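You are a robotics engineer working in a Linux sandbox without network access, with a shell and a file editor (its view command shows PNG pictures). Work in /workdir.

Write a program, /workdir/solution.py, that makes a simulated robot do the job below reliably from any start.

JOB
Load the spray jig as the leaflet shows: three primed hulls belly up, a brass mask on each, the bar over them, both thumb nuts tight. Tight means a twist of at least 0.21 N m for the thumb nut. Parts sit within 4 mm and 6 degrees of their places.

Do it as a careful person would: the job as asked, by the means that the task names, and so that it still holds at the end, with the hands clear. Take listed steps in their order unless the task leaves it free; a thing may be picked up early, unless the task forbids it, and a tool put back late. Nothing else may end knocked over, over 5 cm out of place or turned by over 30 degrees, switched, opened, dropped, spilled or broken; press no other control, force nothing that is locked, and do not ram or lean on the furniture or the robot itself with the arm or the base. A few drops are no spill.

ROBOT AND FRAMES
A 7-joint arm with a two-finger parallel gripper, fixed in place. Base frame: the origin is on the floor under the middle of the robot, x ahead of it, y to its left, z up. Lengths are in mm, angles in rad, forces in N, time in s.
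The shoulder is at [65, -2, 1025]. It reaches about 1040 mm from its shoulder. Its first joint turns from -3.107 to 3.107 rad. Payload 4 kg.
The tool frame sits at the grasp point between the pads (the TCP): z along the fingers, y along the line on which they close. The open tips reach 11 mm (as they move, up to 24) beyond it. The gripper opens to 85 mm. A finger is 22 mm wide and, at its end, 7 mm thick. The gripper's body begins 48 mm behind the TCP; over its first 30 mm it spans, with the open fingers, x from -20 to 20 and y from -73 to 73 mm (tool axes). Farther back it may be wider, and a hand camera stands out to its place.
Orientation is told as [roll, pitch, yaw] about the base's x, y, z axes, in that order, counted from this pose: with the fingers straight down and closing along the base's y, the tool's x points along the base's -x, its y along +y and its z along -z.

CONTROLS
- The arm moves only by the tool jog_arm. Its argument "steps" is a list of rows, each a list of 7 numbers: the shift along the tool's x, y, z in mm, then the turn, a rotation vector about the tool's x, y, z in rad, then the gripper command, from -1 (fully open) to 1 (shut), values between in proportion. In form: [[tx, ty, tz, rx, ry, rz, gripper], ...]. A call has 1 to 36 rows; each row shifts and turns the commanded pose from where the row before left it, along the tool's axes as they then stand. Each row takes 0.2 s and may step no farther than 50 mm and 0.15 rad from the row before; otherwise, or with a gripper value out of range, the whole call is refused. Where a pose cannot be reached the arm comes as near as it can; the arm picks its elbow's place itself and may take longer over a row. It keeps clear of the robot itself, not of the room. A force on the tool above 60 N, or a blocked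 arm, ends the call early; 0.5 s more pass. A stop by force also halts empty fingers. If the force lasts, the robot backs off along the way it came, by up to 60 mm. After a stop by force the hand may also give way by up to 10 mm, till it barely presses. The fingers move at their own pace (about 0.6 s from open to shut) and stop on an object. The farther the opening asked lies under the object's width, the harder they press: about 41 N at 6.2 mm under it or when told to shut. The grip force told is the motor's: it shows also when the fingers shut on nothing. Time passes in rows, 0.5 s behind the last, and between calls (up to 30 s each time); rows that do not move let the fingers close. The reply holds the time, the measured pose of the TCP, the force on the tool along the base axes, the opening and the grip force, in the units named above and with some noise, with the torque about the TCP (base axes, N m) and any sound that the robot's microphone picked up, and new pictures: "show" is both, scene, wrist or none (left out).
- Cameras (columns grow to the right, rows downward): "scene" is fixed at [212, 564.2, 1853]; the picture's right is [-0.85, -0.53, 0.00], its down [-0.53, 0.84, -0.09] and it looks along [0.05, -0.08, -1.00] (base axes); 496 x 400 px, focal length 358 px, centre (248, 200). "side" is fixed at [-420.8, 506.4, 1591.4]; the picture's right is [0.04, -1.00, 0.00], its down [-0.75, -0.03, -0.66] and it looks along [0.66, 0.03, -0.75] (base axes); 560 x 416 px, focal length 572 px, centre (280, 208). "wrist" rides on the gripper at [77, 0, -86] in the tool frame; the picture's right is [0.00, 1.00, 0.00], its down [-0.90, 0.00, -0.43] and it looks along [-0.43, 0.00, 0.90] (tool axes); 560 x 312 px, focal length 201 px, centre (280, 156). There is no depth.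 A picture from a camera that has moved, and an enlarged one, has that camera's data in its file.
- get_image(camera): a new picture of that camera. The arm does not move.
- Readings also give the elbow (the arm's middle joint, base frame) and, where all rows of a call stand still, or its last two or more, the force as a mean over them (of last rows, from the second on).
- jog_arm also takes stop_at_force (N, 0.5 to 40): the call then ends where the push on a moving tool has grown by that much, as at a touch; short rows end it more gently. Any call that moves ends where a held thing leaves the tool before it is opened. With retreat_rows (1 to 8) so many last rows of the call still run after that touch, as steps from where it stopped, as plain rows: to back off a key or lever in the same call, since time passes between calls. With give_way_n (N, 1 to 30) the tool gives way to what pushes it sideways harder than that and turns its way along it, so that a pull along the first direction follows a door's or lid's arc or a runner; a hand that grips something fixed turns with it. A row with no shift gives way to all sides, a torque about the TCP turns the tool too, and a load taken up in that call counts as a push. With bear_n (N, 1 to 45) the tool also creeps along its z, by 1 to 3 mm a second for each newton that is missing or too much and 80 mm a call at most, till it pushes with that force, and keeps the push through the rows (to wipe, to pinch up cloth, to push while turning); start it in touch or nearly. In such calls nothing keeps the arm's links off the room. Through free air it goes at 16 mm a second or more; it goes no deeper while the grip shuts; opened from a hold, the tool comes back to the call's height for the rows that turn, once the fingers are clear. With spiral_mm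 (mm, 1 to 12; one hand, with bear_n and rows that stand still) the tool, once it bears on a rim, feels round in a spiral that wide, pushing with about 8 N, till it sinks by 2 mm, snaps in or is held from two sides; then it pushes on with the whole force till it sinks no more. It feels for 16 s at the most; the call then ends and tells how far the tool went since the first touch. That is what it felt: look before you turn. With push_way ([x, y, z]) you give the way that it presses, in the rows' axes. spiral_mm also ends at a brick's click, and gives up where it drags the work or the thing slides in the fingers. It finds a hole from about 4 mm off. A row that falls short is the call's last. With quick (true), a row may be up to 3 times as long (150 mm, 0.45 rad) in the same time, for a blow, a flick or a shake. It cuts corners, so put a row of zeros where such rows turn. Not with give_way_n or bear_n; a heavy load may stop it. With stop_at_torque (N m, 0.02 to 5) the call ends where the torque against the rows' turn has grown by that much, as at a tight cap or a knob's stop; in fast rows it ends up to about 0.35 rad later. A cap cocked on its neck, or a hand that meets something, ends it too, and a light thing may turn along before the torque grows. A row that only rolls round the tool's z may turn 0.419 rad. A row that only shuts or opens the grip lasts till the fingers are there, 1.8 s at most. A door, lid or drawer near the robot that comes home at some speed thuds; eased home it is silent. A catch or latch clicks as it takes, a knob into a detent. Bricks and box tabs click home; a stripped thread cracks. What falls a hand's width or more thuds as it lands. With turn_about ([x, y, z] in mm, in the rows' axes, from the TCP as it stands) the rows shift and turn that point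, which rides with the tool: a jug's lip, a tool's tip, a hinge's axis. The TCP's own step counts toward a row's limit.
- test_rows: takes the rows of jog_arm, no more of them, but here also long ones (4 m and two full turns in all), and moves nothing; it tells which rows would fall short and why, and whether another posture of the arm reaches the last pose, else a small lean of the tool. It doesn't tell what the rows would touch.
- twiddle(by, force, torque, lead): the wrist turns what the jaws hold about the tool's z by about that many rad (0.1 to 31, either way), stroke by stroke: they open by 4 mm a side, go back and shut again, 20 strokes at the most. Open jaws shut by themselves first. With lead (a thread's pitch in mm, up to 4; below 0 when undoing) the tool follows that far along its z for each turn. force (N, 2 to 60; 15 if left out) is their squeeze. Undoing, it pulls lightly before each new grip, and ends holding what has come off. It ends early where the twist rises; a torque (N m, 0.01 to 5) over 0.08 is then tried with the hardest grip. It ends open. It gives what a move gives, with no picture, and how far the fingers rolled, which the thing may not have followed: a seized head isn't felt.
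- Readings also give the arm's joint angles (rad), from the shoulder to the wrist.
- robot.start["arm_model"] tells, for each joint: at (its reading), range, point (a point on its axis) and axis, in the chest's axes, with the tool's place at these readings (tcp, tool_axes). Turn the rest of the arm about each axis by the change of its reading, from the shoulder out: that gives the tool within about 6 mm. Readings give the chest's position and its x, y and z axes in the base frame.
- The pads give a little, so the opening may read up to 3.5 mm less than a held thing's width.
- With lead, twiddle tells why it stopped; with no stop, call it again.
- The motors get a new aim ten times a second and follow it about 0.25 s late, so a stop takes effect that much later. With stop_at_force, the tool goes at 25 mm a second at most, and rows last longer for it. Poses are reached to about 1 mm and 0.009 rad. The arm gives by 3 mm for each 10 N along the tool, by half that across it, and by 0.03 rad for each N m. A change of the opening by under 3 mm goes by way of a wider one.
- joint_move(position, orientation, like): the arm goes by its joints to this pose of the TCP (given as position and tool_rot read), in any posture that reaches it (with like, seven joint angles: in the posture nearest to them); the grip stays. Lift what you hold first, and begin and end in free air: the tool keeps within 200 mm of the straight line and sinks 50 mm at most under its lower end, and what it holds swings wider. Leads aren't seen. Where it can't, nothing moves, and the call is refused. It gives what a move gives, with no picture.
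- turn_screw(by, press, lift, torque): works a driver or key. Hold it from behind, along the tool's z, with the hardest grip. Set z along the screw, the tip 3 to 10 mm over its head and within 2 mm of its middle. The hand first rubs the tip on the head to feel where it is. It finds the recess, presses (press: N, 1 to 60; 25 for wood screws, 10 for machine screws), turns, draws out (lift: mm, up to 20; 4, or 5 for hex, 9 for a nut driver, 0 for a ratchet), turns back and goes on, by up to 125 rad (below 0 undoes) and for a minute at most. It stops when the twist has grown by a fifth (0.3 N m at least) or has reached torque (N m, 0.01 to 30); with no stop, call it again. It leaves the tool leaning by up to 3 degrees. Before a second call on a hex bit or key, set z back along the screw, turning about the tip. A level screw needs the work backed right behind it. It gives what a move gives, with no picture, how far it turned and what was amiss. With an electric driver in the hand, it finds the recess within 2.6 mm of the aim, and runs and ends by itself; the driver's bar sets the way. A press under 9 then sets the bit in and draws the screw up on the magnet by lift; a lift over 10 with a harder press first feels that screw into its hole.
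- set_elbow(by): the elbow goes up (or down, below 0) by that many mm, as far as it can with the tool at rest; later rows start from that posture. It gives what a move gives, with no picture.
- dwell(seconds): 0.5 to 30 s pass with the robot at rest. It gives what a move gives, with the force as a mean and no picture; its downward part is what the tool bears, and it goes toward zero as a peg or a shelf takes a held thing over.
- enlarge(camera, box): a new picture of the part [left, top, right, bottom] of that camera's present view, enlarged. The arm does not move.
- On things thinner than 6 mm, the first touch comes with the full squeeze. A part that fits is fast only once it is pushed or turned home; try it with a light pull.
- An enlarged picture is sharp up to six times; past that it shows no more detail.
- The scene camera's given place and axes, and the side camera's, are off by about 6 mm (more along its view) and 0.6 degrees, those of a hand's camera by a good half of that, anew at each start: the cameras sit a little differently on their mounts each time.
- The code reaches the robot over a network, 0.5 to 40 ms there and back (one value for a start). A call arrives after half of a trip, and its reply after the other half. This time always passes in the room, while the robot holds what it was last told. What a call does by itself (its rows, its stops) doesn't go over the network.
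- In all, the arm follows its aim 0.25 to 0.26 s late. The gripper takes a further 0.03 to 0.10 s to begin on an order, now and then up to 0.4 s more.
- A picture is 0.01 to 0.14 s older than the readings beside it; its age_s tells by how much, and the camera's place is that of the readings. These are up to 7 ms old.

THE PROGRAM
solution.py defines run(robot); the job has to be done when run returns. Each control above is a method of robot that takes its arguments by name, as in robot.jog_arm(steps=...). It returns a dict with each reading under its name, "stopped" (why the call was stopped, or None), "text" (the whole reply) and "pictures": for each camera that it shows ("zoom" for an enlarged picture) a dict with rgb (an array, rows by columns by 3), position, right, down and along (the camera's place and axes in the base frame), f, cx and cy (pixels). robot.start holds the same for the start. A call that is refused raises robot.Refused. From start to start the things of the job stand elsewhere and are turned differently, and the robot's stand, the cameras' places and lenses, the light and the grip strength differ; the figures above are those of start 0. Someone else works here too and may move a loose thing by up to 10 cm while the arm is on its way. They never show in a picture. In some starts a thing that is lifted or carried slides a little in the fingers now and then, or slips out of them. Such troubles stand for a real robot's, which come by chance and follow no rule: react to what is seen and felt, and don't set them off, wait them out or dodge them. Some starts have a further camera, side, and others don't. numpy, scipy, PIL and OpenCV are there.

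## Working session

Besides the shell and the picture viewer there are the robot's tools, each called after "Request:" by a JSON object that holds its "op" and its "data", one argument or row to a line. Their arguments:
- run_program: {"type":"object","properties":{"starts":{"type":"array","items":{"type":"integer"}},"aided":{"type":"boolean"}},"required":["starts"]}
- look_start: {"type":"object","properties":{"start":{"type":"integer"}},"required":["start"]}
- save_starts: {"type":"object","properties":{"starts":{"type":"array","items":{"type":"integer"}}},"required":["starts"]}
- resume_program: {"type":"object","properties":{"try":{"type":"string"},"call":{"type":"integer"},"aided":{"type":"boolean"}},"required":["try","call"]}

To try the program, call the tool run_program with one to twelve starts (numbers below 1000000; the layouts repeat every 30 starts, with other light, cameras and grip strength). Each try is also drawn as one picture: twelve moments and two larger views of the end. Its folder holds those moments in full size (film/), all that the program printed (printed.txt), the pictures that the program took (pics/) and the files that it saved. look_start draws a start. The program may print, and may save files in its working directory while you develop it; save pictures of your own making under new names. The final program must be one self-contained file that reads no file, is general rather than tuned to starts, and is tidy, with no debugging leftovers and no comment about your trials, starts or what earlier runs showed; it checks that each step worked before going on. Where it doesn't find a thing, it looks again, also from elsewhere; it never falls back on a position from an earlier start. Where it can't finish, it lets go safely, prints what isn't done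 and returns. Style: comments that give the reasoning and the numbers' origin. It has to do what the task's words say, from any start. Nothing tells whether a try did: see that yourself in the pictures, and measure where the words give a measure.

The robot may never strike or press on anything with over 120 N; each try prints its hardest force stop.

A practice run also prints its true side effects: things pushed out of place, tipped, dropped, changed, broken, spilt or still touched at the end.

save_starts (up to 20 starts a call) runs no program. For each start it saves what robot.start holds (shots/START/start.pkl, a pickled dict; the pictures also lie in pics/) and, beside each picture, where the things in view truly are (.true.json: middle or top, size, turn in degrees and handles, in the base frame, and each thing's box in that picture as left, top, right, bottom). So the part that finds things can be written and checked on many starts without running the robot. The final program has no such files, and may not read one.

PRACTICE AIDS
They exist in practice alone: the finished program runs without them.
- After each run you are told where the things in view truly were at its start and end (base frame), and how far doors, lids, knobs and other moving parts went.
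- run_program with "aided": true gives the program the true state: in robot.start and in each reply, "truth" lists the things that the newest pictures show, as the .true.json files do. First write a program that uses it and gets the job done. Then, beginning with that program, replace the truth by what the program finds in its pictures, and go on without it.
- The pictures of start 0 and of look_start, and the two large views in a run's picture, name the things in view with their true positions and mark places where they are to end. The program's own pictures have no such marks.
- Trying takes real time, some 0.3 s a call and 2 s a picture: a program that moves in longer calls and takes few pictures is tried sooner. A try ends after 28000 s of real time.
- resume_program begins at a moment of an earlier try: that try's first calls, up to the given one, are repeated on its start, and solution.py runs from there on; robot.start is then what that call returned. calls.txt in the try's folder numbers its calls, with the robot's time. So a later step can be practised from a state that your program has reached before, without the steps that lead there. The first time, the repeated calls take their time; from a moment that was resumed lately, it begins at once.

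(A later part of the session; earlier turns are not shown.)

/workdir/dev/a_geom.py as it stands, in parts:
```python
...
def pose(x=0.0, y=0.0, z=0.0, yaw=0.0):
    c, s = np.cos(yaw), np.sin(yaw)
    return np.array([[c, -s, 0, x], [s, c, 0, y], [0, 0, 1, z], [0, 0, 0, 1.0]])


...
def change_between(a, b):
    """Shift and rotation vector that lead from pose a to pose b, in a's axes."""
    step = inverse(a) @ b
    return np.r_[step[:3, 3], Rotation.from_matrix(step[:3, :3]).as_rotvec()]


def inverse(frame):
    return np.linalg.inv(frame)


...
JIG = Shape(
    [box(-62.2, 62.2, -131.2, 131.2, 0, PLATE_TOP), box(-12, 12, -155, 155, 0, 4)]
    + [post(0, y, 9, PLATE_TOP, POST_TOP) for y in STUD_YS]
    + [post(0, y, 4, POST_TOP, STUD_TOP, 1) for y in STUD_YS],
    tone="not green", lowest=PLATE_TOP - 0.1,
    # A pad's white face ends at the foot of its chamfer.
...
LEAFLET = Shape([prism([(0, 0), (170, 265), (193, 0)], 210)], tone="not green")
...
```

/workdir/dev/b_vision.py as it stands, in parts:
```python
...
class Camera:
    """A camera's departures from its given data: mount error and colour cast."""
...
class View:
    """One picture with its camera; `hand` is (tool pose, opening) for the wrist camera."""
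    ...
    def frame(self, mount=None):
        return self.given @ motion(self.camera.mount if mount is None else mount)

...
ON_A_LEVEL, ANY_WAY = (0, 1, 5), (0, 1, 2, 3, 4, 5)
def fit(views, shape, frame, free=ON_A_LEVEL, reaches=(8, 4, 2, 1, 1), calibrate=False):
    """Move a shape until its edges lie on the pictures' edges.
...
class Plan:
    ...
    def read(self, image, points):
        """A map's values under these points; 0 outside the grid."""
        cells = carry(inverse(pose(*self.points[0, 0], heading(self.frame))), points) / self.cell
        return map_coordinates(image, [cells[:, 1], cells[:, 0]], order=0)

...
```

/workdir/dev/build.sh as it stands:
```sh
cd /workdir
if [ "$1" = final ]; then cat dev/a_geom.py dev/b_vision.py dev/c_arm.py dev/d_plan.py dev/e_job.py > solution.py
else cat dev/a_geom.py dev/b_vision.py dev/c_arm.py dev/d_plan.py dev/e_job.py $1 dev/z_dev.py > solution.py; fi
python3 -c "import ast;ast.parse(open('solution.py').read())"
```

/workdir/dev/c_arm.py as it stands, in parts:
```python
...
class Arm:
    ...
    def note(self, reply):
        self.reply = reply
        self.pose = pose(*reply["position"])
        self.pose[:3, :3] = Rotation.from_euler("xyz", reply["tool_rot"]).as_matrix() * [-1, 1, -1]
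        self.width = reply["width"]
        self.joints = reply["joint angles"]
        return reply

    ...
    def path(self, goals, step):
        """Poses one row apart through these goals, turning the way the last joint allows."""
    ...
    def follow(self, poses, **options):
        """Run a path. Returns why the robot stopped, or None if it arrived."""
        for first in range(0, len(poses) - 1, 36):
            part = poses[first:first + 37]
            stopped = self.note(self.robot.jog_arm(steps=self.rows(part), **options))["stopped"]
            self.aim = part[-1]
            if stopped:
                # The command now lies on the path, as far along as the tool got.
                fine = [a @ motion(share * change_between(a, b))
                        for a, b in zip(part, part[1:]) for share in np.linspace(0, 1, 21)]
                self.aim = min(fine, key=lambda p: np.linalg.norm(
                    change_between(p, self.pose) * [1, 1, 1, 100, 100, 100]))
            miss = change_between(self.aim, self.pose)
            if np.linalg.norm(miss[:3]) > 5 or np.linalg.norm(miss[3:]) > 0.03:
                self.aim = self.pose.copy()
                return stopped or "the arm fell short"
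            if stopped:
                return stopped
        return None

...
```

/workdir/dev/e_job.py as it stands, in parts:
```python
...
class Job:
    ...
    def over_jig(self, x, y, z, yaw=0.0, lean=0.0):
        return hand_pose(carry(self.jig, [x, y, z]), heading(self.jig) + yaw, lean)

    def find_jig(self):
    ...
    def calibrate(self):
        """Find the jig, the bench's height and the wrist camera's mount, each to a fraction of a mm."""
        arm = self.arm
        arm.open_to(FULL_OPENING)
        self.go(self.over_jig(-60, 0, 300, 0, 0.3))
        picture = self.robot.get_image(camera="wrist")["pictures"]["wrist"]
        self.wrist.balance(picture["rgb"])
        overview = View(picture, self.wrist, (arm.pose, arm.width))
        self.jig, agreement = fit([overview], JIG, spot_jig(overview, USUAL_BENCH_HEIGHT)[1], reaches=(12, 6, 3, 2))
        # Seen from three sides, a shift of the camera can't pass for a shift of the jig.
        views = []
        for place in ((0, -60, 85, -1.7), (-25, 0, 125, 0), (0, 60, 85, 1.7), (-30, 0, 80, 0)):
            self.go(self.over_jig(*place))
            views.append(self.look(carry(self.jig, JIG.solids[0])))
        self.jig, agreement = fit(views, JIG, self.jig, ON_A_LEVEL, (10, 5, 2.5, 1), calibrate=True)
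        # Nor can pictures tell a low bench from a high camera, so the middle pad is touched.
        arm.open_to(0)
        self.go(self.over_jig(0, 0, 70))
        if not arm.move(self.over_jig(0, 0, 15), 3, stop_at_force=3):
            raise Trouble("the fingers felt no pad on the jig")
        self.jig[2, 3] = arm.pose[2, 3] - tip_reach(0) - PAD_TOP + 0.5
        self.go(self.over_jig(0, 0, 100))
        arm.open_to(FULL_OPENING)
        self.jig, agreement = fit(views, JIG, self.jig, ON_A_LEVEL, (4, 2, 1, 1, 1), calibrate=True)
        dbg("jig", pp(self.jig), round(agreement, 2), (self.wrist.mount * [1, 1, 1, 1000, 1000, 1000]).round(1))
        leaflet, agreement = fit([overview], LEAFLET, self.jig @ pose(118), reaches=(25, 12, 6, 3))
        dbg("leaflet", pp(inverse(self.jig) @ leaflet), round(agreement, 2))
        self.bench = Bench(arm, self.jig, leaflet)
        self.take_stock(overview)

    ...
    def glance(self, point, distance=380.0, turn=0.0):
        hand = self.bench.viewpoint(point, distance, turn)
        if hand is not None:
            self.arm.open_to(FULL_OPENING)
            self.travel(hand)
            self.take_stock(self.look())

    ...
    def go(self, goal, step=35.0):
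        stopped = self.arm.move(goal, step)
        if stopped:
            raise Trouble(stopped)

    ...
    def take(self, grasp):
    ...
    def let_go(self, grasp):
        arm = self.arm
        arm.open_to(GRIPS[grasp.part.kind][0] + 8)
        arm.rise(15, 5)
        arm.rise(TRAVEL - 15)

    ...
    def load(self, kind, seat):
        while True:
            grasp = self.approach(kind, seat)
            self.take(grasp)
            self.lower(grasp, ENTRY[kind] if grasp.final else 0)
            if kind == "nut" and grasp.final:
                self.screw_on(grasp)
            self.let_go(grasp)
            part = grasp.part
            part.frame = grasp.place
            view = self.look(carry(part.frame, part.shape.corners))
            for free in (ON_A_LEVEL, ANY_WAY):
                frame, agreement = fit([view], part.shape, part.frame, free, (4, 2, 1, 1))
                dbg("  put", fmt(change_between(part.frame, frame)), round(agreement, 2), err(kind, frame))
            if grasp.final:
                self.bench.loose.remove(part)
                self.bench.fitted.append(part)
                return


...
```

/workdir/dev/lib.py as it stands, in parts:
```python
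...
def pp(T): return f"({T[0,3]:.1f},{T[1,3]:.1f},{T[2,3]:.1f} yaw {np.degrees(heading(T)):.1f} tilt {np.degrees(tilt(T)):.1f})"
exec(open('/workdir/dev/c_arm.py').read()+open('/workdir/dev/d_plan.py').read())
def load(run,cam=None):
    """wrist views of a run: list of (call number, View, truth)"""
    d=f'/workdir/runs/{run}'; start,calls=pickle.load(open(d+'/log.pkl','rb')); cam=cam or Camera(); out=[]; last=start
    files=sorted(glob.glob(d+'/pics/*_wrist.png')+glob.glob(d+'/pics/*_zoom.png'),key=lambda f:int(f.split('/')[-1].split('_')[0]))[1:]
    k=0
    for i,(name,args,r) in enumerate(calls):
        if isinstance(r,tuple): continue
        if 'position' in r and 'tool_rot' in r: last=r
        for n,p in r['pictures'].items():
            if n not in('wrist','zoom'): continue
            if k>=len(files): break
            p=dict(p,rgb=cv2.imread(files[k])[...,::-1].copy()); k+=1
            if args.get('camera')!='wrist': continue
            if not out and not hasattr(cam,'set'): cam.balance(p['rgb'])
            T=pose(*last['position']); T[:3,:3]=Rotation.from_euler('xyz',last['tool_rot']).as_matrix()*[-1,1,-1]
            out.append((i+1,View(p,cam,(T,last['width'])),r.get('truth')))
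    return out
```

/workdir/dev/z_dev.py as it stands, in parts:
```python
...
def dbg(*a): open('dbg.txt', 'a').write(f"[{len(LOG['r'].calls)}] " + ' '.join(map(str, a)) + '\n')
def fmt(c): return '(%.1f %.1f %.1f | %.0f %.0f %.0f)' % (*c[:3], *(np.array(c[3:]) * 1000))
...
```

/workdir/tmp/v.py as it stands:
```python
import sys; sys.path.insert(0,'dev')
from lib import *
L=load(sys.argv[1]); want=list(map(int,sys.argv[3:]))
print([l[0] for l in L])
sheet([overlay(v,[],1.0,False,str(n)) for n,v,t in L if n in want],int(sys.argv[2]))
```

View /workdir/tmp/a.png

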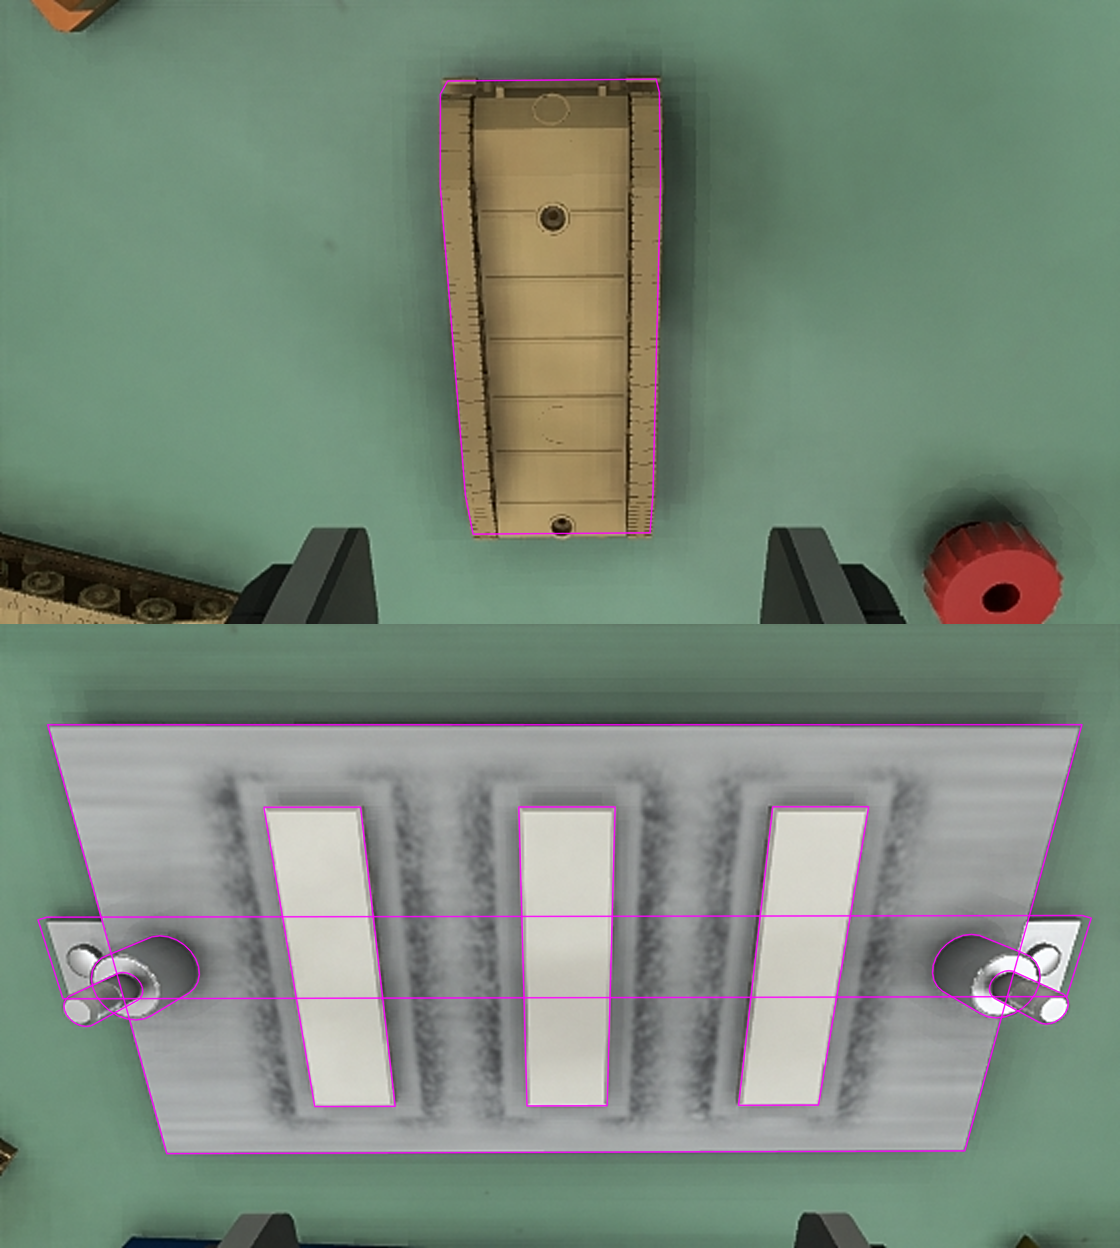

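```bash
cd /workdir && cat > tmp/c.py <<'E'
import sys; sys.path.insert(0,'dev')
from lib import *
def P(r):
    T=pose(*r['position']); T[:3,:3]=Rotation.from_euler('xyz',r['tool_rot']).as_matrix()*[-1,1,-1]; return T
start,calls=pickle.load(open('runs/009_start16/log.pkl','rb'))
lens=inverse(P(start))@View(start['pictures']['wrist'],Camera()).given
print(calls[8][2].keys()); print({k:v for k,v in calls[8][2]['pictures']['zoom'].items()})
L=load('009_start16')
for n,v,t in L: print(n,(change_between(v.hand[0]@lens,v.given)*[1,1,1,1e3,1e3,1e3]).round(1), calls[n-1][2].get('t'),[p.get('age_s') for p in calls[n-1][2]['pictures'].values()])
E
python3 tmp/c.py | cut -c1-500
```

```text
dict_keys(['stopped', 'text', '1.20 times; it has an f, cx and cy of its own', 'truth', 'pictures'])
{'position': array([318.3, 490.1, 911.3]), 'right': array([ 0.6165,  0.7873, -0.0031]), 'down': array([ 0.7102, -0.5546,  0.4336]), 'along': array([ 0.3398, -0.2696, -0.9011]), 'f': 241.6, 'cx': 269.2, 'cy': 133.8, 'age_s': 0.106}
3 [-1.1 -0.4  0.  -2.9  0.7  1.3] None [0.133]
5 [-0.7  0.4 -0.  -1.7  2.   0.8] None [0.119]
7 [-1.  -0.   0.1 -1.4 -0.2  0.3] None [0.112]
9 [ 0.1 -0.3 -0.5 -1.8 -1.2  0.5] None [0.106]
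11 [-1.3 -0.  -0.2 -3.3  1.2 -0.6] None [0.133]
20 [-0.8  0.1 -0.3 -2.7 -0.2 -1.4] None [0.111]
24 [-1.   0.2 -0.3 -1.4 -0.5 -0.6] None [0.113]
28 [-0.3 -0.2 -0.3 -0.8 -0.9 -0.1] None [0.133]
33 [-1.1 -0.1  0.1 -0.8  0.3  0.1] None [0.134]
38 [-1.1 -0.2 -0.3 -1.8  0.5 -0.1] None [0.13]
47 [-1.  -0.1 -0.4 -1.4  0.2  0.6] None [0.108]
51 [-0.4 -0.4 -0.3 -0.4 -0.6 -1.4] None [0.121]
55 [-0.8  0.3  0.1 -1.5  0.6  0.6] None [0.135]
60 [-1.   0.4  0.1 -1.1  1.5  1.3] None [0.128]
65 [-0.9 -0.4 -0.  -3.1 -0.1  0.3] None [0.13]
74 [-1.1  0.   0.  -1.8 -0.8  0. ] None [0.105]
78 [-0.2 -0.1  0.1 -0.  -0.6 -0.4] None [0.121]
82 [-1.   0.2  0.2 -1.3  0.   1.6] None [0.121]
```

```bash
cd /workdir && cat > tmp/x1.py <<'E'
def run(robot):
    job = Job(robot); job.find_jig(); arm = job.arm
    for place in ((-60,0,300,0,.3),(0, -60, 85, -1.7), (-25, 0, 125, 0), (0, 60, 85, 1.7), (0,60,80,1.7),(0,61,78,1.7)):
        job.go(job.over_jig(*place)); dbg('move', fmt(change_between(arm.aim, arm.pose)), arm.reply['t'])
        for k in range(2):
            r = robot.get_image(camera='wrist'); v = View(r['pictures']['wrist'], job.wrist)
            dbg('  pic', fmt(change_between(arm.aim, v.given @ inverse(job.lens))), r.get('t'), r.get('position'))
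            for j in range(2):
                arm.note(robot.dwell(seconds=0.5+1.5*k)); dbg('  dw ', fmt(change_between(arm.aim, arm.pose)), arm.reply['t'])
    dbg(job.lens.round(4))
E
sh dev/build.sh tmp/x1.py
```

```text
(no output)
```

Request:
{"op": "run_program", "data": {
  "starts": [16],
  "aided": true
}}

```text
start 16: the program ran to its end; ended at 60 s after 42 calls; force stops 0; side effects: none; picture: runs/010_start16/film.png
truly, at the start (base frame, mm): primed hull middle [80.0, 592.0, 749.0], turned -10.0 degrees; brass belly mask middle [484.0, 149.0, 761.0], turned 119.0 degrees; primed hull middle [193.0, 501.0, 749.0], turned 1.0 degrees; brass belly mask middle [590.0, 143.0, 761.0], turned -39.0 degrees; primed hull middle [199.0, 687.0, 749.0], turned 99.0 degrees; brass belly mask middle [717.0, 247.0, 761.0], turned -119.0 degrees; clamp bar middle [317.0, 330.0, 745.0], turned -48.0 degrees; thumb nut middle [307.0, 643.0, 749.0], turned 59.0 degrees; thumb nut middle [581.0, 278.0, 749.0], turned 147.0 degrees
truly, at the end (base frame, mm): primed hull middle [80.0, 592.0, 749.0], turned -10.0 degrees; brass belly mask middle [484.0, 149.0, 761.0], turned 119.0 degrees; primed hull middle [193.0, 501.0, 749.0], turned 1.0 degrees; brass belly mask middle [590.0, 143.0, 761.0], turned -39.0 degrees; primed hull middle [199.0, 687.0, 749.0], turned 99.0 degrees; brass belly mask middle [717.0, 247.0, 761.0], turned -119.0 degrees; clamp bar middle [317.0, 330.0, 745.0], turned -48.0 degrees; thumb nut middle [307.0, 643.0, 749.0], turned 59.0 degrees; thumb nut middle [581.0, 278.0, 749.0], turned 147.0 degrees; spray jig leaflet middle [595.0, 487.0, 873.0], turned -44.0 degrees; side slide middle [129.0, 777.0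, 750.0], turned -49.0 degrees; side slide middle [33.0, 681.0, 750.0], turned -40.0 degrees
cpu 3
```

```bash
cd /workdir && cat runs/010_start16/dbg.txt
```

```text
[1] move (0.5 0.2 0.0 | 3 2 2) 6.7
[2]   pic (0.5 -1.0 -0.2 | 2 1 2) None None
[3]   dw  (0.3 -0.1 -0.4 | 2 3 0) 7.7
[4]   dw  (0.3 -0.1 -0.3 | 2 3 0) 8.7
[5]   pic (0.5 -1.2 -0.7 | 2 1 -1) None None
[6]   dw  (0.3 -0.1 -0.3 | 2 3 0) 11.3
[7]   dw  (0.3 -0.1 -0.3 | 2 3 0) 13.8
[8] move (0.3 -1.0 0.1 | -2 -2 2) 17.3
[9]   pic (-0.1 -1.8 0.0 | -2 -2 1) None None
[10]   dw  (0.3 -1.0 -0.4 | -0 -2 -0) 18.3
[11]   dw  (0.3 -1.0 -0.3 | -0 -2 -1) 19.3
[12]   pic (-0.2 -1.7 -0.4 | -1 -3 -1) None None
[13]   dw  (0.3 -1.0 -0.3 | -0 -2 -1) 21.9
[14]   dw  (0.3 -1.0 -0.4 | -0 -2 -1) 24.4
[15] move (0.5 0.5 -1.1 | -2 4 -2) 27.5
[16]   pic (0.6 -0.4 -1.1 | -3 1 -1) None None
[17]   dw  (0.5 0.5 -0.7 | -2 2 2) 28.5
[18]   dw  (0.5 0.5 -0.8 | -2 2 2) 29.5
[19]   pic (0.6 -0.4 -0.8 | -2 -0 2) None None
[20]   dw  (0.5 0.6 -0.8 | -2 2 2) 32.0
[21]   dw  (0.5 0.5 -0.8 | -2 2 2) 34.5
[22] move (-0.6 1.2 -0.4 | -0 -2 -2) 37.7
[23]   pic (-0.1 0.9 -0.5 | 0 -2 -2) None None
[24]   dw  (-0.6 1.3 -0.5 | -2 -0 1) 38.7
[25]   dw  (-0.5 1.2 -0.5 | -2 -2 0) 39.7
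[26]   pic (-0.1 0.9 -0.5 | -0 -2 1) None None
[27]   dw  (-0.5 1.2 -0.4 | -2 -2 0) 42.2
[28]   dw  (-0.6 1.3 -0.4 | -2 -2 1) 44.7
[29] move (-0.1 0.6 0.1 | 0 -2 0) 45.5
[30]   pic (0.2 0.4 -0.0 | 0 -2 1) None None
[31]   dw  (-0.1 0.8 -0.4 | -2 -2 0) 46.5
[32]   dw  (-0.1 0.8 -0.3 | -2 -1 0) 47.5
[33]   pic (0.2 0.4 -0.3 | -0 -2 1) None None
[34]   dw  (-0.1 0.8 -0.3 | -2 -2 0) 50.0
[35]   dw  (-0.1 0.8 -0.3 | -2 -2 0) 52.5
[36] move (0.0 0.9 0.3 | 0 -2 0) 53.2
[37]   pic (0.6 0.4 0.1 | 1 -2 1) None None
[38]   dw  (-0.2 1.1 -0.2 | -2 -2 0) 54.2
[39]   dw  (-0.2 1.0 -0.1 | -2 -1 0) 55.2
[40]   pic (0.4 0.5 -0.3 | 0 -2 1) None None
[41]   dw  (-0.2 1.0 -0.1 | -2 -1 0) 57.8
[42]   dw  (-0.2 1.0 -0.1 | -2 -2 0) 60.3
[42] [[-2.400e-03 -9.032e-01 -4.293e-01  7.680e+01]
 [ 1.000e+00 -2.000e-03 -1.200e-03  6.000e-01]
 [ 2.000e-04 -4.293e-01  9.032e-01 -8.650e+01]
 [ 0.000e+00  0.000e+00  0.000e+00  1.000e+00]]
```

```bash
cd /workdir && cat > tmp/c.py <<'E'
import sys; sys.path.insert(0,'dev')
from lib import *
L=load('010_start16'); V={n:v for n,v,t in L}; cam=V[2].camera
J0=pose(424.3,395.7,740,np.radians(44.8))
def show(tag,J,a): print(tag,pp(J),round(a,2),(cam.mount*[1,1,1,1e3,1e3,1e3]).round(1))
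for use in ([5,12,19,26],):
    cam.mount=np.zeros(6); J,a=fit([V[n] for n in use],JIG,J0,ON_A_LEVEL,(10,5,2.5,1,1,1,1,1),calibrate=True); show(use,J,a)
    for n in V:
        K,a=fit([V[n]],JIG,J,ON_A_LEVEL,(3,2,1,1)); K2,a2=fit([V[n]],JIG,J,ANY_WAY,(3,2,1,1)); print('   ',n,(change_between(J,K)*[1,1,1,1e3,1e3,1e3])[[0,1,5]].round(1),round(a,2),(change_between(J,K2)*[1,1,1,1e3,1e3,1e3]).round(1))
E
python3 tmp/c.py
```

```text
[5, 12, 19, 26] (424.0,396.3,740.0 yaw 44.9 tilt 0.0) 0.99 [ 3.   0.8 -1.2  3.7  6.  -2.2]
    2 [ 0.3 -0.2 -2.9] 1.0 [ 0.3 -0.2  0.1 -0.8 -9.  -2.9]
    5 [ 0.1 -0.1  0.5] 1.0 [ 0.1 -0.1  0.6  0.1 -6.4  0.6]
    9 [ 0.2 -0.  -2.1] 1.0 [ 0.1 -0.1  0.4  2.9 -4.1 -2. ]
    12 [ 0.   0.  -0.3] 0.99 [-0.   0.   0.   2.  -2.  -0.3]
    16 [-0.1 -0.1 -1. ] 0.98 [-0.1 -0.1 -0.1  1.9  0.2 -1.3]
    19 [-0.   0.   0.1] 0.97 [ 0.  -0.   0.   1.3 -0.4 -0.1]
    23 [-0.3 -0.2 -0.8] 0.99 [-0.3 -0.3 -0.1 -1.4  1.8 -0.9]
    26 [-0.  -0.  -0.1] 0.99 [-0.  -0.1 -0.  -1.1  1.2 -0.2]
    30 [ 0.3 -0.3  0.1] 0.98 [ 0.2 -0.1  0.2  0.3 -3.2  0.1]
    33 [ 0.2 -0.  -0.3] 0.98 [ 0.2 -0.1 -0.2  0.6 -1.4  0.1]
    37 [0.  0.1 0.3] 0.98 [-0.   0.2  0.3 -1.4 -3.4  0.2]
    40 [-0.1  0.   0. ] 0.99 [-0.2  0.1  0.2 -0.7 -3.2  0.1]
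```

```bash
cd /workdir && cat >> tmp/c.py <<'E'
print('009')
cam.set=1
start,calls=pickle.load(open('runs/009_start16/log.pkl','rb'))
for n,v,t in load('009_start16',cam):
    if n in (3,5,7,9,11,20,24,38,47):
        K,a=fit([v],JIG,J,ON_A_LEVEL,(3,2,1,1)); K2,a2=fit([v],JIG,J,ANY_WAY,(3,2,1,1)); print('   ',n,(change_between(J,K)*[1,1,1,1e3,1e3,1e3])[[0,1,5]].round(1),round(a,2),(change_between(J,K2)*[1,1,1,1e3,1e3,1e3]).round(1),calls[n-1][1].get('box'),v.f,v.centre+.5,v.rgb.shape)
print(start['pictures']['wrist']['f'],start['pictures']['wrist']['cx'])
E
python3 tmp/c.py | sed -n '/^009/,$p'
```

```text
009
    3 [ 0.6 -1.  -0.7] 1.0 [  0.6  -1.    1.    2.8 -10.7  -0.6] None 201.0 [280. 156.] (312, 560, 3)
    5 [-0.4 -0.6 -0.2] 1.0 [-0.4 -0.5 -0.2  0.8 -2.3 -0.5] [36, 46, 501, 306] 241.2 [293.8 132. ] (312, 560, 3)
    7 [-0.3 -0.  -1.8] 0.93 [-0.4 -0.1 -0.2  2.2 -0.8 -2. ] [118, 21, 438, 199] 351.8 [283.5 236.5] (312, 560, 3)
    9 [ 0.5  0.1 -0.7] 1.0 [ 0.5  0.3  0.3 -0.1 -0.6 -0.7] [56, 45, 522, 304] 241.6 [269.2 133.8] (312, 560, 3)
    11 [-0.5 -0.2  0.4] 0.96 [-0.5 -0.2  0.1  1.4  0.5  0.3] [66, 0, 490, 236] 265.5 [282.6 206. ] (312, 560, 3)
    20 [-0.   0.1 -0.5] 1.0 [-0.1 -0.2  0.4 -1.8  0.8 -0.5] None 201.0 [280. 156.] (312, 560, 3)
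    24 [ 0.5 -1.  -1.7] 1.0 [ 0.5 -0.4  0.8  5.3 -2.6 -1.1] None 201.0 [280. 156.] (312, 560, 3)
    38 [0.  0.1 1.5] 0.6 [0.  0.  0.3 0.6 3.2 1.5] [103, 75, 436, 261] 337.2 [297.6 135.9] (312, 560, 3)
    47 [ 0.2 -0.1  1.2] 0.86 [ 0.2 -0.1  0.   4.7  0.4 -0.5] [158, 70, 388, 198] 489.4 [297.  209.6] (312, 560, 3)
201.0 280.0
```

```bash
cd /workdir && python3 - <<'E'
p='/workdir/dev/c_arm.py'; s=open(p).read()
s=s.replace('''        """Run a path. Returns why the robot stopped, or None if it arrived."""
''','''        """Run a path. Returns why the robot stopped, or None if it arrived."""
        poses = poses + poses[-1:] * 3  # the arm settles for 0.6 s, so that pictures are true
''')
open(p,'w').write(s)
p='/workdir/dev/e_job.py'; s=open(p).read()
s=s.replace('''        leaflet, agreement = fit([overview], LEAFLET, self.jig @ pose(118), reaches=(25, 12, 6, 3))
''','''        leaflet, agreement = max((fit([overview], LEAFLET, self.jig @ pose(x, y), reaches=(20, 10, 5, 3))
                                  for x in (90, 120) for y in range(-75, 76, 30)), key=lambda found: found[1])
''')
s=s.replace('''            self.take(grasp)
''','''            try:
                self.take(grasp)
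            except Trouble as t:
                dbg("TROUBLE", t)
                self.let_go(grasp)
                self.glance(grasp.part.frame[:3, 3])
                continue
''').replace("while True:","for _ in range(5):")
open(p,'w').write(s)
E
sh dev/build.sh
```

```text
(no output)
```

Request:
{"op": "run_program", "data": {
  "starts": [16],
  "aided": true
}}

```text
start 16: the program ran to its end; ended at 760 s after 264 calls; force stops 0; side effects: none; picture: runs/011_start16/film.png
truly, at the start (base frame, mm): primed hull middle [80.0, 592.0, 749.0], turned -10.0 degrees; brass belly mask middle [484.0, 149.0, 761.0], turned 119.0 degrees; primed hull middle [193.0, 501.0, 749.0], turned 1.0 degrees; brass belly mask middle [590.0, 143.0, 761.0], turned -39.0 degrees; primed hull middle [199.0, 687.0, 749.0], turned 99.0 degrees; brass belly mask middle [717.0, 247.0, 761.0], turned -119.0 degrees; clamp bar middle [317.0, 330.0, 745.0], turned -48.0 degrees; thumb nut middle [307.0, 643.0, 749.0], turned 59.0 degrees; thumb nut middle [581.0, 278.0, 749.0], turned 147.0 degrees
truly, at the end (base frame, mm): primed hull middle [424.0, 397.0, 761.0], turned 45.0 degrees; brass belly mask middle [424.0, 397.0, 774.0], turned -135.0 degrees; primed hull middle [379.0, 444.0, 761.0], turned 45.0 degrees; brass belly mask middle [471.0, 350.0, 774.0], turned 45.0 degrees; primed hull middle [471.0, 350.0, 761.0], turned 45.0 degrees; brass belly mask middle [378.0, 443.0, 774.0], turned -135.0 degrees; clamp bar middle [424.0, 396.0, 778.0], turned -45.0 degrees; thumb nut middle [342.0, 478.0, 792.0], turned 117.0 degrees; thumb nut middle [506.0, 314.0, 792.0], turned 161.0 degrees; spray jig leaflet middle [595.0, 487.0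, 873.0], turned -44.0 degrees; side slide middle [129.0, 777.0, 750.0], turned -49.0 degrees; side slide middle [33.0, 681.0, 750.0], turned -40.0 degrees
cpu 48
```

```bash
cd /workdir && grep -v "off (" runs/011_start16/dbg.txt | sed 's/stopped in row.*got//' | awk 'NR<6 || /mask|TROUBLE/{f=1} NR==6{f=0} f' | cut -c1-420
```

```text
[16] jig (423.8,396.5,739.9 yaw 45.2 tilt 0.0) 0.98 [ 2.   0.7 -1.1  3.6  9.7 -6. ]
[16] leaflet (83.1,-51.3,0.0 yaw -1.9 tilt 0.0) 0.6
[16] stock h1/-180 b0/-180 n0/0 n1/0 h2/-180 m1/-0 m2/180 m2/-180 h2/1
[20] stock h1/-180 n1/0 h2/-180 h2/1 m1/-180 b1/-180 n1/0 m0/180 m0/-0
[24] stock m1/-180 m0/180 h0/0 h1/-180 h0/-179 m3/0 b1/-180 n0/0 n3/0
[59] TROUBLE the fingers shut to 0 mm, which is not the hull
[66] stock m1/-180 m0/180 h0/-179 m3/0 n0/0 n3/0 h1/-180 b1/-180
[66] plan hull D634 lean 0.0 cost 0.5 True
[70] nose -1.03
[70] measure hull 0/0 0.75 0.75
[70] plan hull D634 lean 0.0 cost 0.5 True
[74] nose 1.25
[74] measure hull 1/0 0.97 0.97
[77] at grasp (-0.8 0.1 0.4 | -3 -0 0)
[78] width 40.5 38.9 [0.5, 0.2, -0.2]
[79] held any (0.9 0.3 1.6 | -14 -4 4) 0.98
[79] held lev (0.4 0.5 -0.0 | 0 -0 -1) 0.79
[84] held any (1.1 0.3 1.5 | 5 12 -2) 0.94
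[84] held lev (0.8 0.2 -0.0 | 0 0 0) 0.78
[89]   down (0.3 -0.3 -0.9 | -2 -0 -4) [0.13, -0.04, 0.27] [-0.03, -0.02, 0.04] 
[93]   put (0.1 0.2 0.0 | 0 0 -1) 0.97 1/0
[93]   put (0.7 0.3 1.9 | 7 -32 -2) 0.99 2/0
[93] plan hull D518 lean 0.0 cost 1.4 True
[97] nose -1.15
[97] measure hull 1/1 0.81 0.81
[97] plan hull D519 lean 0.0 cost 1.0 True
[101] nose 1.42
[101] measure hull 1/1 1.0 1.0
[104] at grasp (0.5 -1.0 0.1 | -4 -5 -5)
[105] width 41.2 39.0 [-0.1, 0.1, -1.0]
[106] held any (-0.5 0.4 0.4 | -13 -31 16) 0.99
[106] held lev (-1.2 0.5 -0.0 | -0 -0 18) 0.96
[111] held any (0.9 -0.2 0.3 | 4 -1 -4) 0.91
[111] held lev (0.8 -0.2 0.0 | -0 -0 -4) 0.86
[116]   down (-0.2 -0.4 1.0 | -7 -5 2) [0.09, 0.02, 0.94] [-0.03, 0.03, 0.01] 
[120]   put (-0.4 -0.2 0.0 | 0 0 -1) 0.99 1/0
[120]   put (0.3 -0.3 1.9 | 2 -28 -1) 0.99 2/0
[120] plan mask D549 lean 0.0 cost 0.0 True
[124] measure mask 1/180 0.86 0.86
[127] at grasp (0.6 0.5 -0.3 | -1 -3 3)
[128] width 11.6 39.3 [-0.5, -0.3, -0.3]
[129] held any (1.3 -1.2 -0.3 | -62 -7 -3) 0.95
[129] held lev (1.3 -0.1 -0.0 | -0 -0 -3) 0.97
[134] held any (-1.0 -0.2 -3.2 | -197 -2 4) 0.89
[134] held lev (-0.8 -0.1 0.0 | 0 -0 7) 0.86
[139]   down (-0.3 -0.2 -0.1 | -0 -0 -2) [-0.27, -0.07, 0.34] [-0.02, -0.01, -0.05] 
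[143]   put (-0.3 0.7 0.0 | 0 0 38) 0.71 0/-178
[143]   put (0.0 -1.9 -2.5 | -258 -37 -23) 0.83 2/179
[143] plan mask D452 lean 0.0 cost 0.0 True
[147] measure mask 1/-0 1.0 1.0
[150] at grasp (-0.2 0.4 0.5 | 3 -0 -1)
[151] width 11.6 38.2 [-0.6, -0.5, -0.7]
[152] held any (0.7 -1.2 0.3 | -50 0 -0) 0.94
[152] held lev (0.7 0.0 -0.0 | -0 0 -3) 0.91
[157] held any (-0.7 -1.2 -0.1 | -57 -30 -12) 0.94
[157] held lev (-0.6 -0.2 -0.0 | -0 -0 1) 0.94
[162]   down (-0.2 0.4 -0.9 | -0 0 -6) [0.16, -0.25, -0.16] [-0.02, 0.04, -0.02] 
[166]   put (-0.3 -0.2 0.0 | 0 0 -1) 0.85 0/0
[166]   put (-0.3 -2.8 -1.1 | -274 8 1) 0.79 3/0
[166] plan mask D702 lean 0.0 cost 0.0 True
[170] measure mask 1/-180 0.94 0.94
[173] at grasp (-0.1 0.7 0.3 | 2 7 -1)
[174] width 11.7 39.3 [0.1, 0.1, -0.1]
[175] held any (-2.7 0.4 -5.8 | -137 131 29) 0.93
[175] held lev (-1.4 0.6 0.0 | -0 0 -3) 0.88
[180] held any (-0.8 -2.9 -0.1 | -278 101 28) 0.84
[180] held lev (-0.3 0.3 0.0 | 0 -0 4) 0.68
[185]   down (0.9 0.5 -0.3 | 0 -0 -2) [-0.21, 0.05, 0.29] [0.01, -0.07, 0.02] 
[189]   put (2.0 0.5 0.0 | 0 0 15) 0.63 2/-179
[189]   put (1.7 -4.5 -0.9 | -365 54 14) 0.8 4/-180
[189] plan bar D419 lean 0.0 cost 0.4 True
[193] measure bar 1/-180 1.0 1.0
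[196] at grasp (0.0 0.2 -0.1 | -3 -2 -1)
[197] width 26.0 39.3 [0.5, 0.7, 0.2]
[198] held any (-0.3 0.0 -0.2 | -24 6 0) 1.0
[198] held lev (-0.2 0.2 0.0 | -0 -0 0) 1.0
[203] held any (-0.0 -0.6 -0.6 | -47 4 2) 1.0
[203] held lev (0.1 -0.3 0.0 | 0 0 2) 1.0
[208]   down (0.2 -0.4 0.3 | 3 -0 -3) [-0.13, -0.17, 0.15] [-0.12, -0.14, -0.06] 
[212]   put (-0.2 0.0 0.0 | 0 0 -4) 0.95 0/180
[212]   put (-0.2 -1.0 0.6 | -107 -1 -4) 0.94 1/180
[212] plan nut D593 lean 0.0 cost 0.0 True
[216] measure nut 1/0 0.88 0.88
[219] at grasp (-1.0 -0.6 -0.5 | 4 -0 -3)
[220] width 28.3 38.6 [0.1, 0.1, -0.1]
[221] held any (1.0 1.2 0.9 | 37 -22 -119) 0.91
[221] held lev (0.0 0.6 -0.0 | 0 -1 -130) 0.94
[226] held any (1.1 0.8 0.4 | 36 -12 -14) 1.0
[226] held lev (0.7 0.2 -0.0 | -0 -0 -19) 1.0
[231]   down (-0.9 -0.0 7.6 | 4 -2 3) [0.08, -0.11, 0.15] [-0.01, 0.0, -0.03] 
[232] t: 440.8 | position: [505.7, 313.7, 816.4] | tool_rot: [0.009, -0.002, 0.311] | ft_force: [0.1, -0.1, -0.1] | mean force: [0.01, -0.04, 0.18] | torque: [-0.02, -0.02, 0.01] | width: 41.9 | grip_force: 0.1 | joint angles: [1.007, 0.88, 0.731, 1.478, -0.653, 1.033, -2.948] | elbow: [241.1, 271.2, 1289.9] | chest position: [-0.1, -0.0, 1024.9] | chest axes: [[1.0, 0.0, 0.0], [0.0, 1.0, 0.0], [0.0, 0.0, 1.0]] | fin
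[233] t: 511.6 | position: [507.1, 314.6, 813.9] | tool_rot: [-0.002, -0.008, 0.298] | ft_force: [-0.1, 0.7, -0.6] | mean force: [-0.14, 0.08, 0.05] | torque: [0.02, 0.02, 0.02] | width: 41.9 | grip_force: 0.1 | joint angles: [1.019, 0.888, 0.745, 1.478, -0.658, 1.026, -2.962] | elbow: [236.7, 277.2, 1285.0] | chest position: [-0.1, -0.0, 1024.9] | chest axes: [[1.0, 0.0, 0.0], [0.0, 1.0, 0.0], [0.0, 0.0, 1.0]] | fin
[234] t: 550.1 | position: [506.4, 313.4, 813.6] | tool_rot: [-0.002, 0.008, 1.711] | ft_force: [0.7, -0.1, 0.4] | mean force: [-0.05, -0.03, -0.05] | torque: [-0.04, -0.02, 0.01] | width: 41.9 | grip_force: 0.0 | joint angles: [0.841, 0.817, 0.4, 1.461, -0.349, 0.937, -1.777] | elbow: [270.2, 227.0, 1313.2] | chest position: [-0.1, -0.0, 1024.9] | chest axes: [[1.0, 0.0, 0.0], [0.0, 1.0, 0.0], [0.0, 0.0, 1.0]] | fin
[238]   put (-0.4 -0.4 0.0 | 0 0 -77) 0.98 0/0
[238]   put (-1.2 -1.5 1.2 | -58 37 -34) 0.98 1/0
[238] plan nut D689 lean 0.0 cost 0.0 True
[242] measure nut 1/0 0.86 0.86
[245] at grasp (-0.6 -0.5 -0.8 | 0 3 -0)
[246] width 27.8 38.7 [0.0, 0.2, 0.4]
[247] held any (0.9 1.3 -0.7 | 10 -17 107) 0.88
[247] held lev (1.1 1.3 -0.0 | -3 -1 -575) 0.88
[252] held any (-0.5 -1.1 -1.7 | 6 -5 -80) 0.97
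[252] held lev (0.1 -0.1 -0.0 | -2 0 -814) 0.97
[257]   down (-0.2 -0.1 8.8 | 2 -4 0) [-0.34, -0.41, -0.14] [0.03, -0.12, 0.04] 
[258] t: 647.0 | position: [342.1, 477.9, 816.8] | tool_rot: [0.004, -0.002, 0.712] | ft_force: [-0.1, 0.9, -1.3] | mean force: [-0.1, -0.04, -0.19] | torque: [-0.02, 0.01, 0.0] | width: 41.6 | grip_force: 0.0 | joint angles: [1.398, 0.881, 0.674, 1.431, -0.597, 1.037, -3.025] | elbow: [122.8, 322.3, 1289.4] | chest position: [-0.1, -0.0, 1024.9] | chest axes: [[1.0, 0.0, 0.0], [0.0, 1.0, 0.0], [0.0, 0.0, 1.0]] | fin
[259] t: 718.5 | position: [342.0, 478.1, 813.9] | tool_rot: [-0.012, -0.01, 0.712] | ft_force: [-0.1, 0.2, -0.2] | mean force: [-0.04, 0.17, 0.06] | torque: [-0.04, 0.02, 0.02] | width: 41.6 | grip_force: 0.2 | joint angles: [1.407, 0.885, 0.674, 1.436, -0.585, 1.018, -3.039] | elbow: [117.5, 323.1, 1288.8] | chest position: [-0.1, -0.0, 1024.9] | chest axes: [[1.0, 0.0, 0.0], [0.0, 1.0, 0.0], [0.0, 0.0, 1.0]] | fin
[260] t: 755.9 | position: [342.5, 478.0, 813.6] | tool_rot: [0.002, 0.014, -2.937] | ft_force: [-0.9, 0.3, 0.4] | mean force: [0.27, 0.04, -0.28] | torque: [0.02, -0.03, 0.02] | width: 41.6 | grip_force: 0.1 | joint angles: [1.04, 0.808, 0.0, 1.421, 0.014, 0.904, -0.845] | elbow: [218.0, 262.7, 1316.8] | chest position: [-0.1, -0.0, 1024.9] | chest axes: [[1.0, 0.0, 0.0], [0.0, 1.0, 0.0], [0.0, 0.0, 1.0]] | fingers 
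[264]   put (0.5 -0.1 0.0 | 0 0 -2) 0.96 1/0
[264]   put (1.8 -0.9 1.5 | -38 -59 29) 0.96 2/0
```

View /workdir/runs/011_start16/film.png

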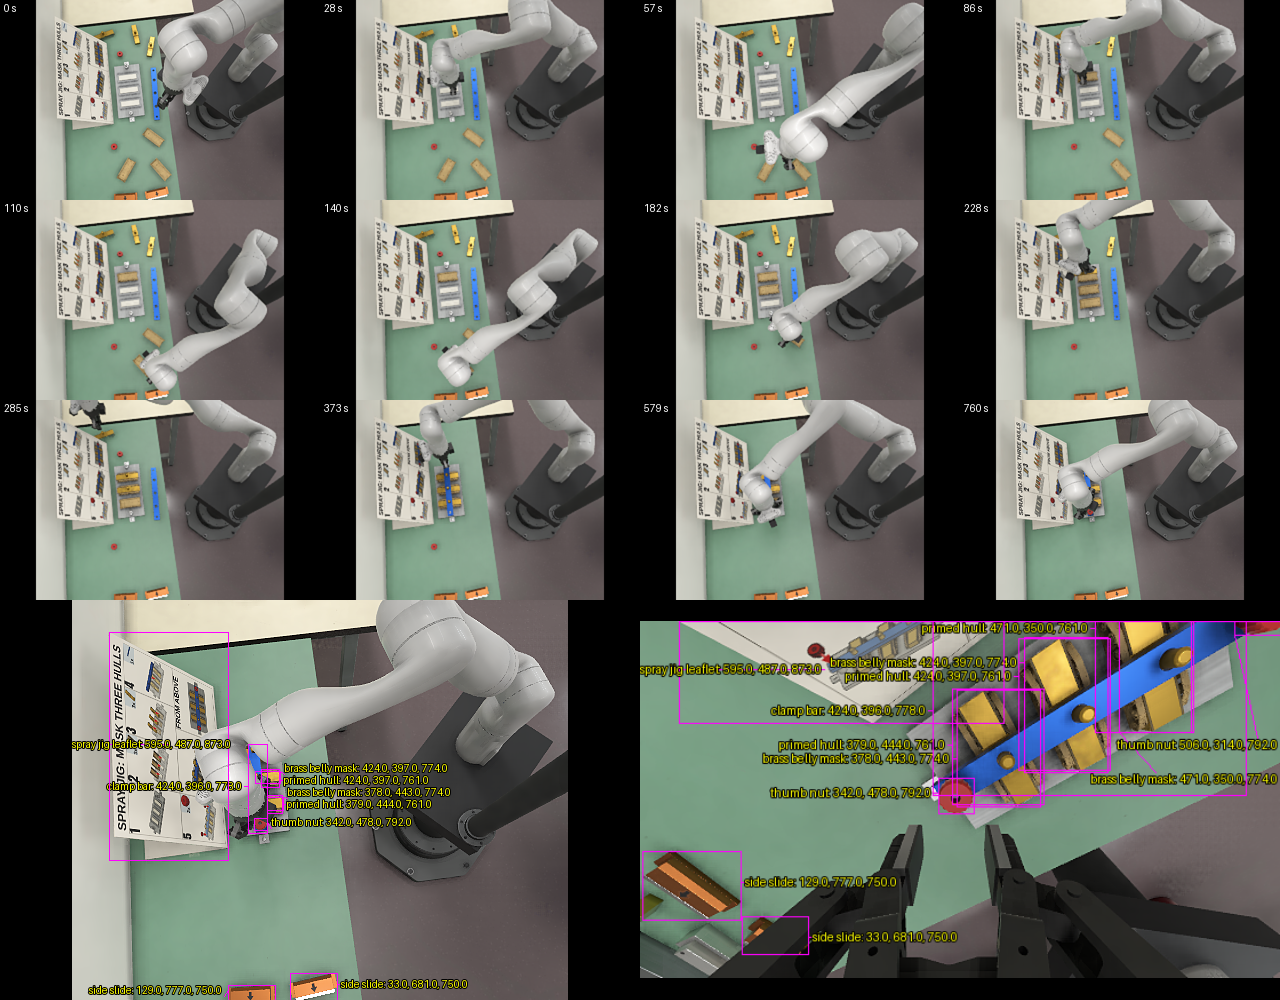

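```bash
cd /workdir && python3 - <<'E'
import pickle
start,calls=pickle.load(open('runs/011_start16/log.pkl','rb'))
for i in (231,232,233,258,259):
    r=calls[i][2]; print(r['text'].split('chest axes')[1].split('\n',1)[1]); print({k:v for k,v in r.items() if k not in('text','truth','pictures','position','tool_rot','ft_force','mean force','joint angles','elbow','chest position','chest axes','t')})
E
```

```text
fingers rolled: 16.406
strokes: 6
{'stopped': None, 'torque': [-0.02, -0.02, 0.01], 'width': 41.9, 'grip_force': 0.1, 'fingers rolled': 16.406, 'strokes': 6}
fingers rolled: 15.708
strokes: 6
{'stopped': None, 'torque': [0.02, 0.02, 0.02], 'width': 41.9, 'grip_force': 0.1, 'fingers rolled': 15.708, 'strokes': 6}
fingers rolled: 5.603
strokes: 4
stopped: the twist at the wrist rose to the torque asked for
{'stopped': 'the twist at the wrist rose to the torque asked for', 'torque': [-0.04, -0.02, 0.01], 'width': 41.9, 'grip_force': 0.0, 'fingers rolled': 5.603, 'strokes': 4}
fingers rolled: 15.708
strokes: 6
{'stopped': None, 'torque': [-0.04, 0.02, 0.02], 'width': 41.6, 'grip_force': 0.2, 'fingers rolled': 15.708, 'strokes': 6}
fingers rolled: 4.259
strokes: 4
stopped: the twist at the wrist rose to the torque asked for
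{'stopped': 'the twist at the wrist rose to the torque asked for', 'torque': [0.02, -0.03, 0.02], 'width': 41.6, 'grip_force': 0.1, 'fingers rolled': 4.259, 'strokes': 4}
```

```bash
cd /workdir && python3 tmp/v.py 011_start16 3 124 129 134 143 175 180 189 198 203 212 221 226 >/dev/null
```

```text
(no output)
```

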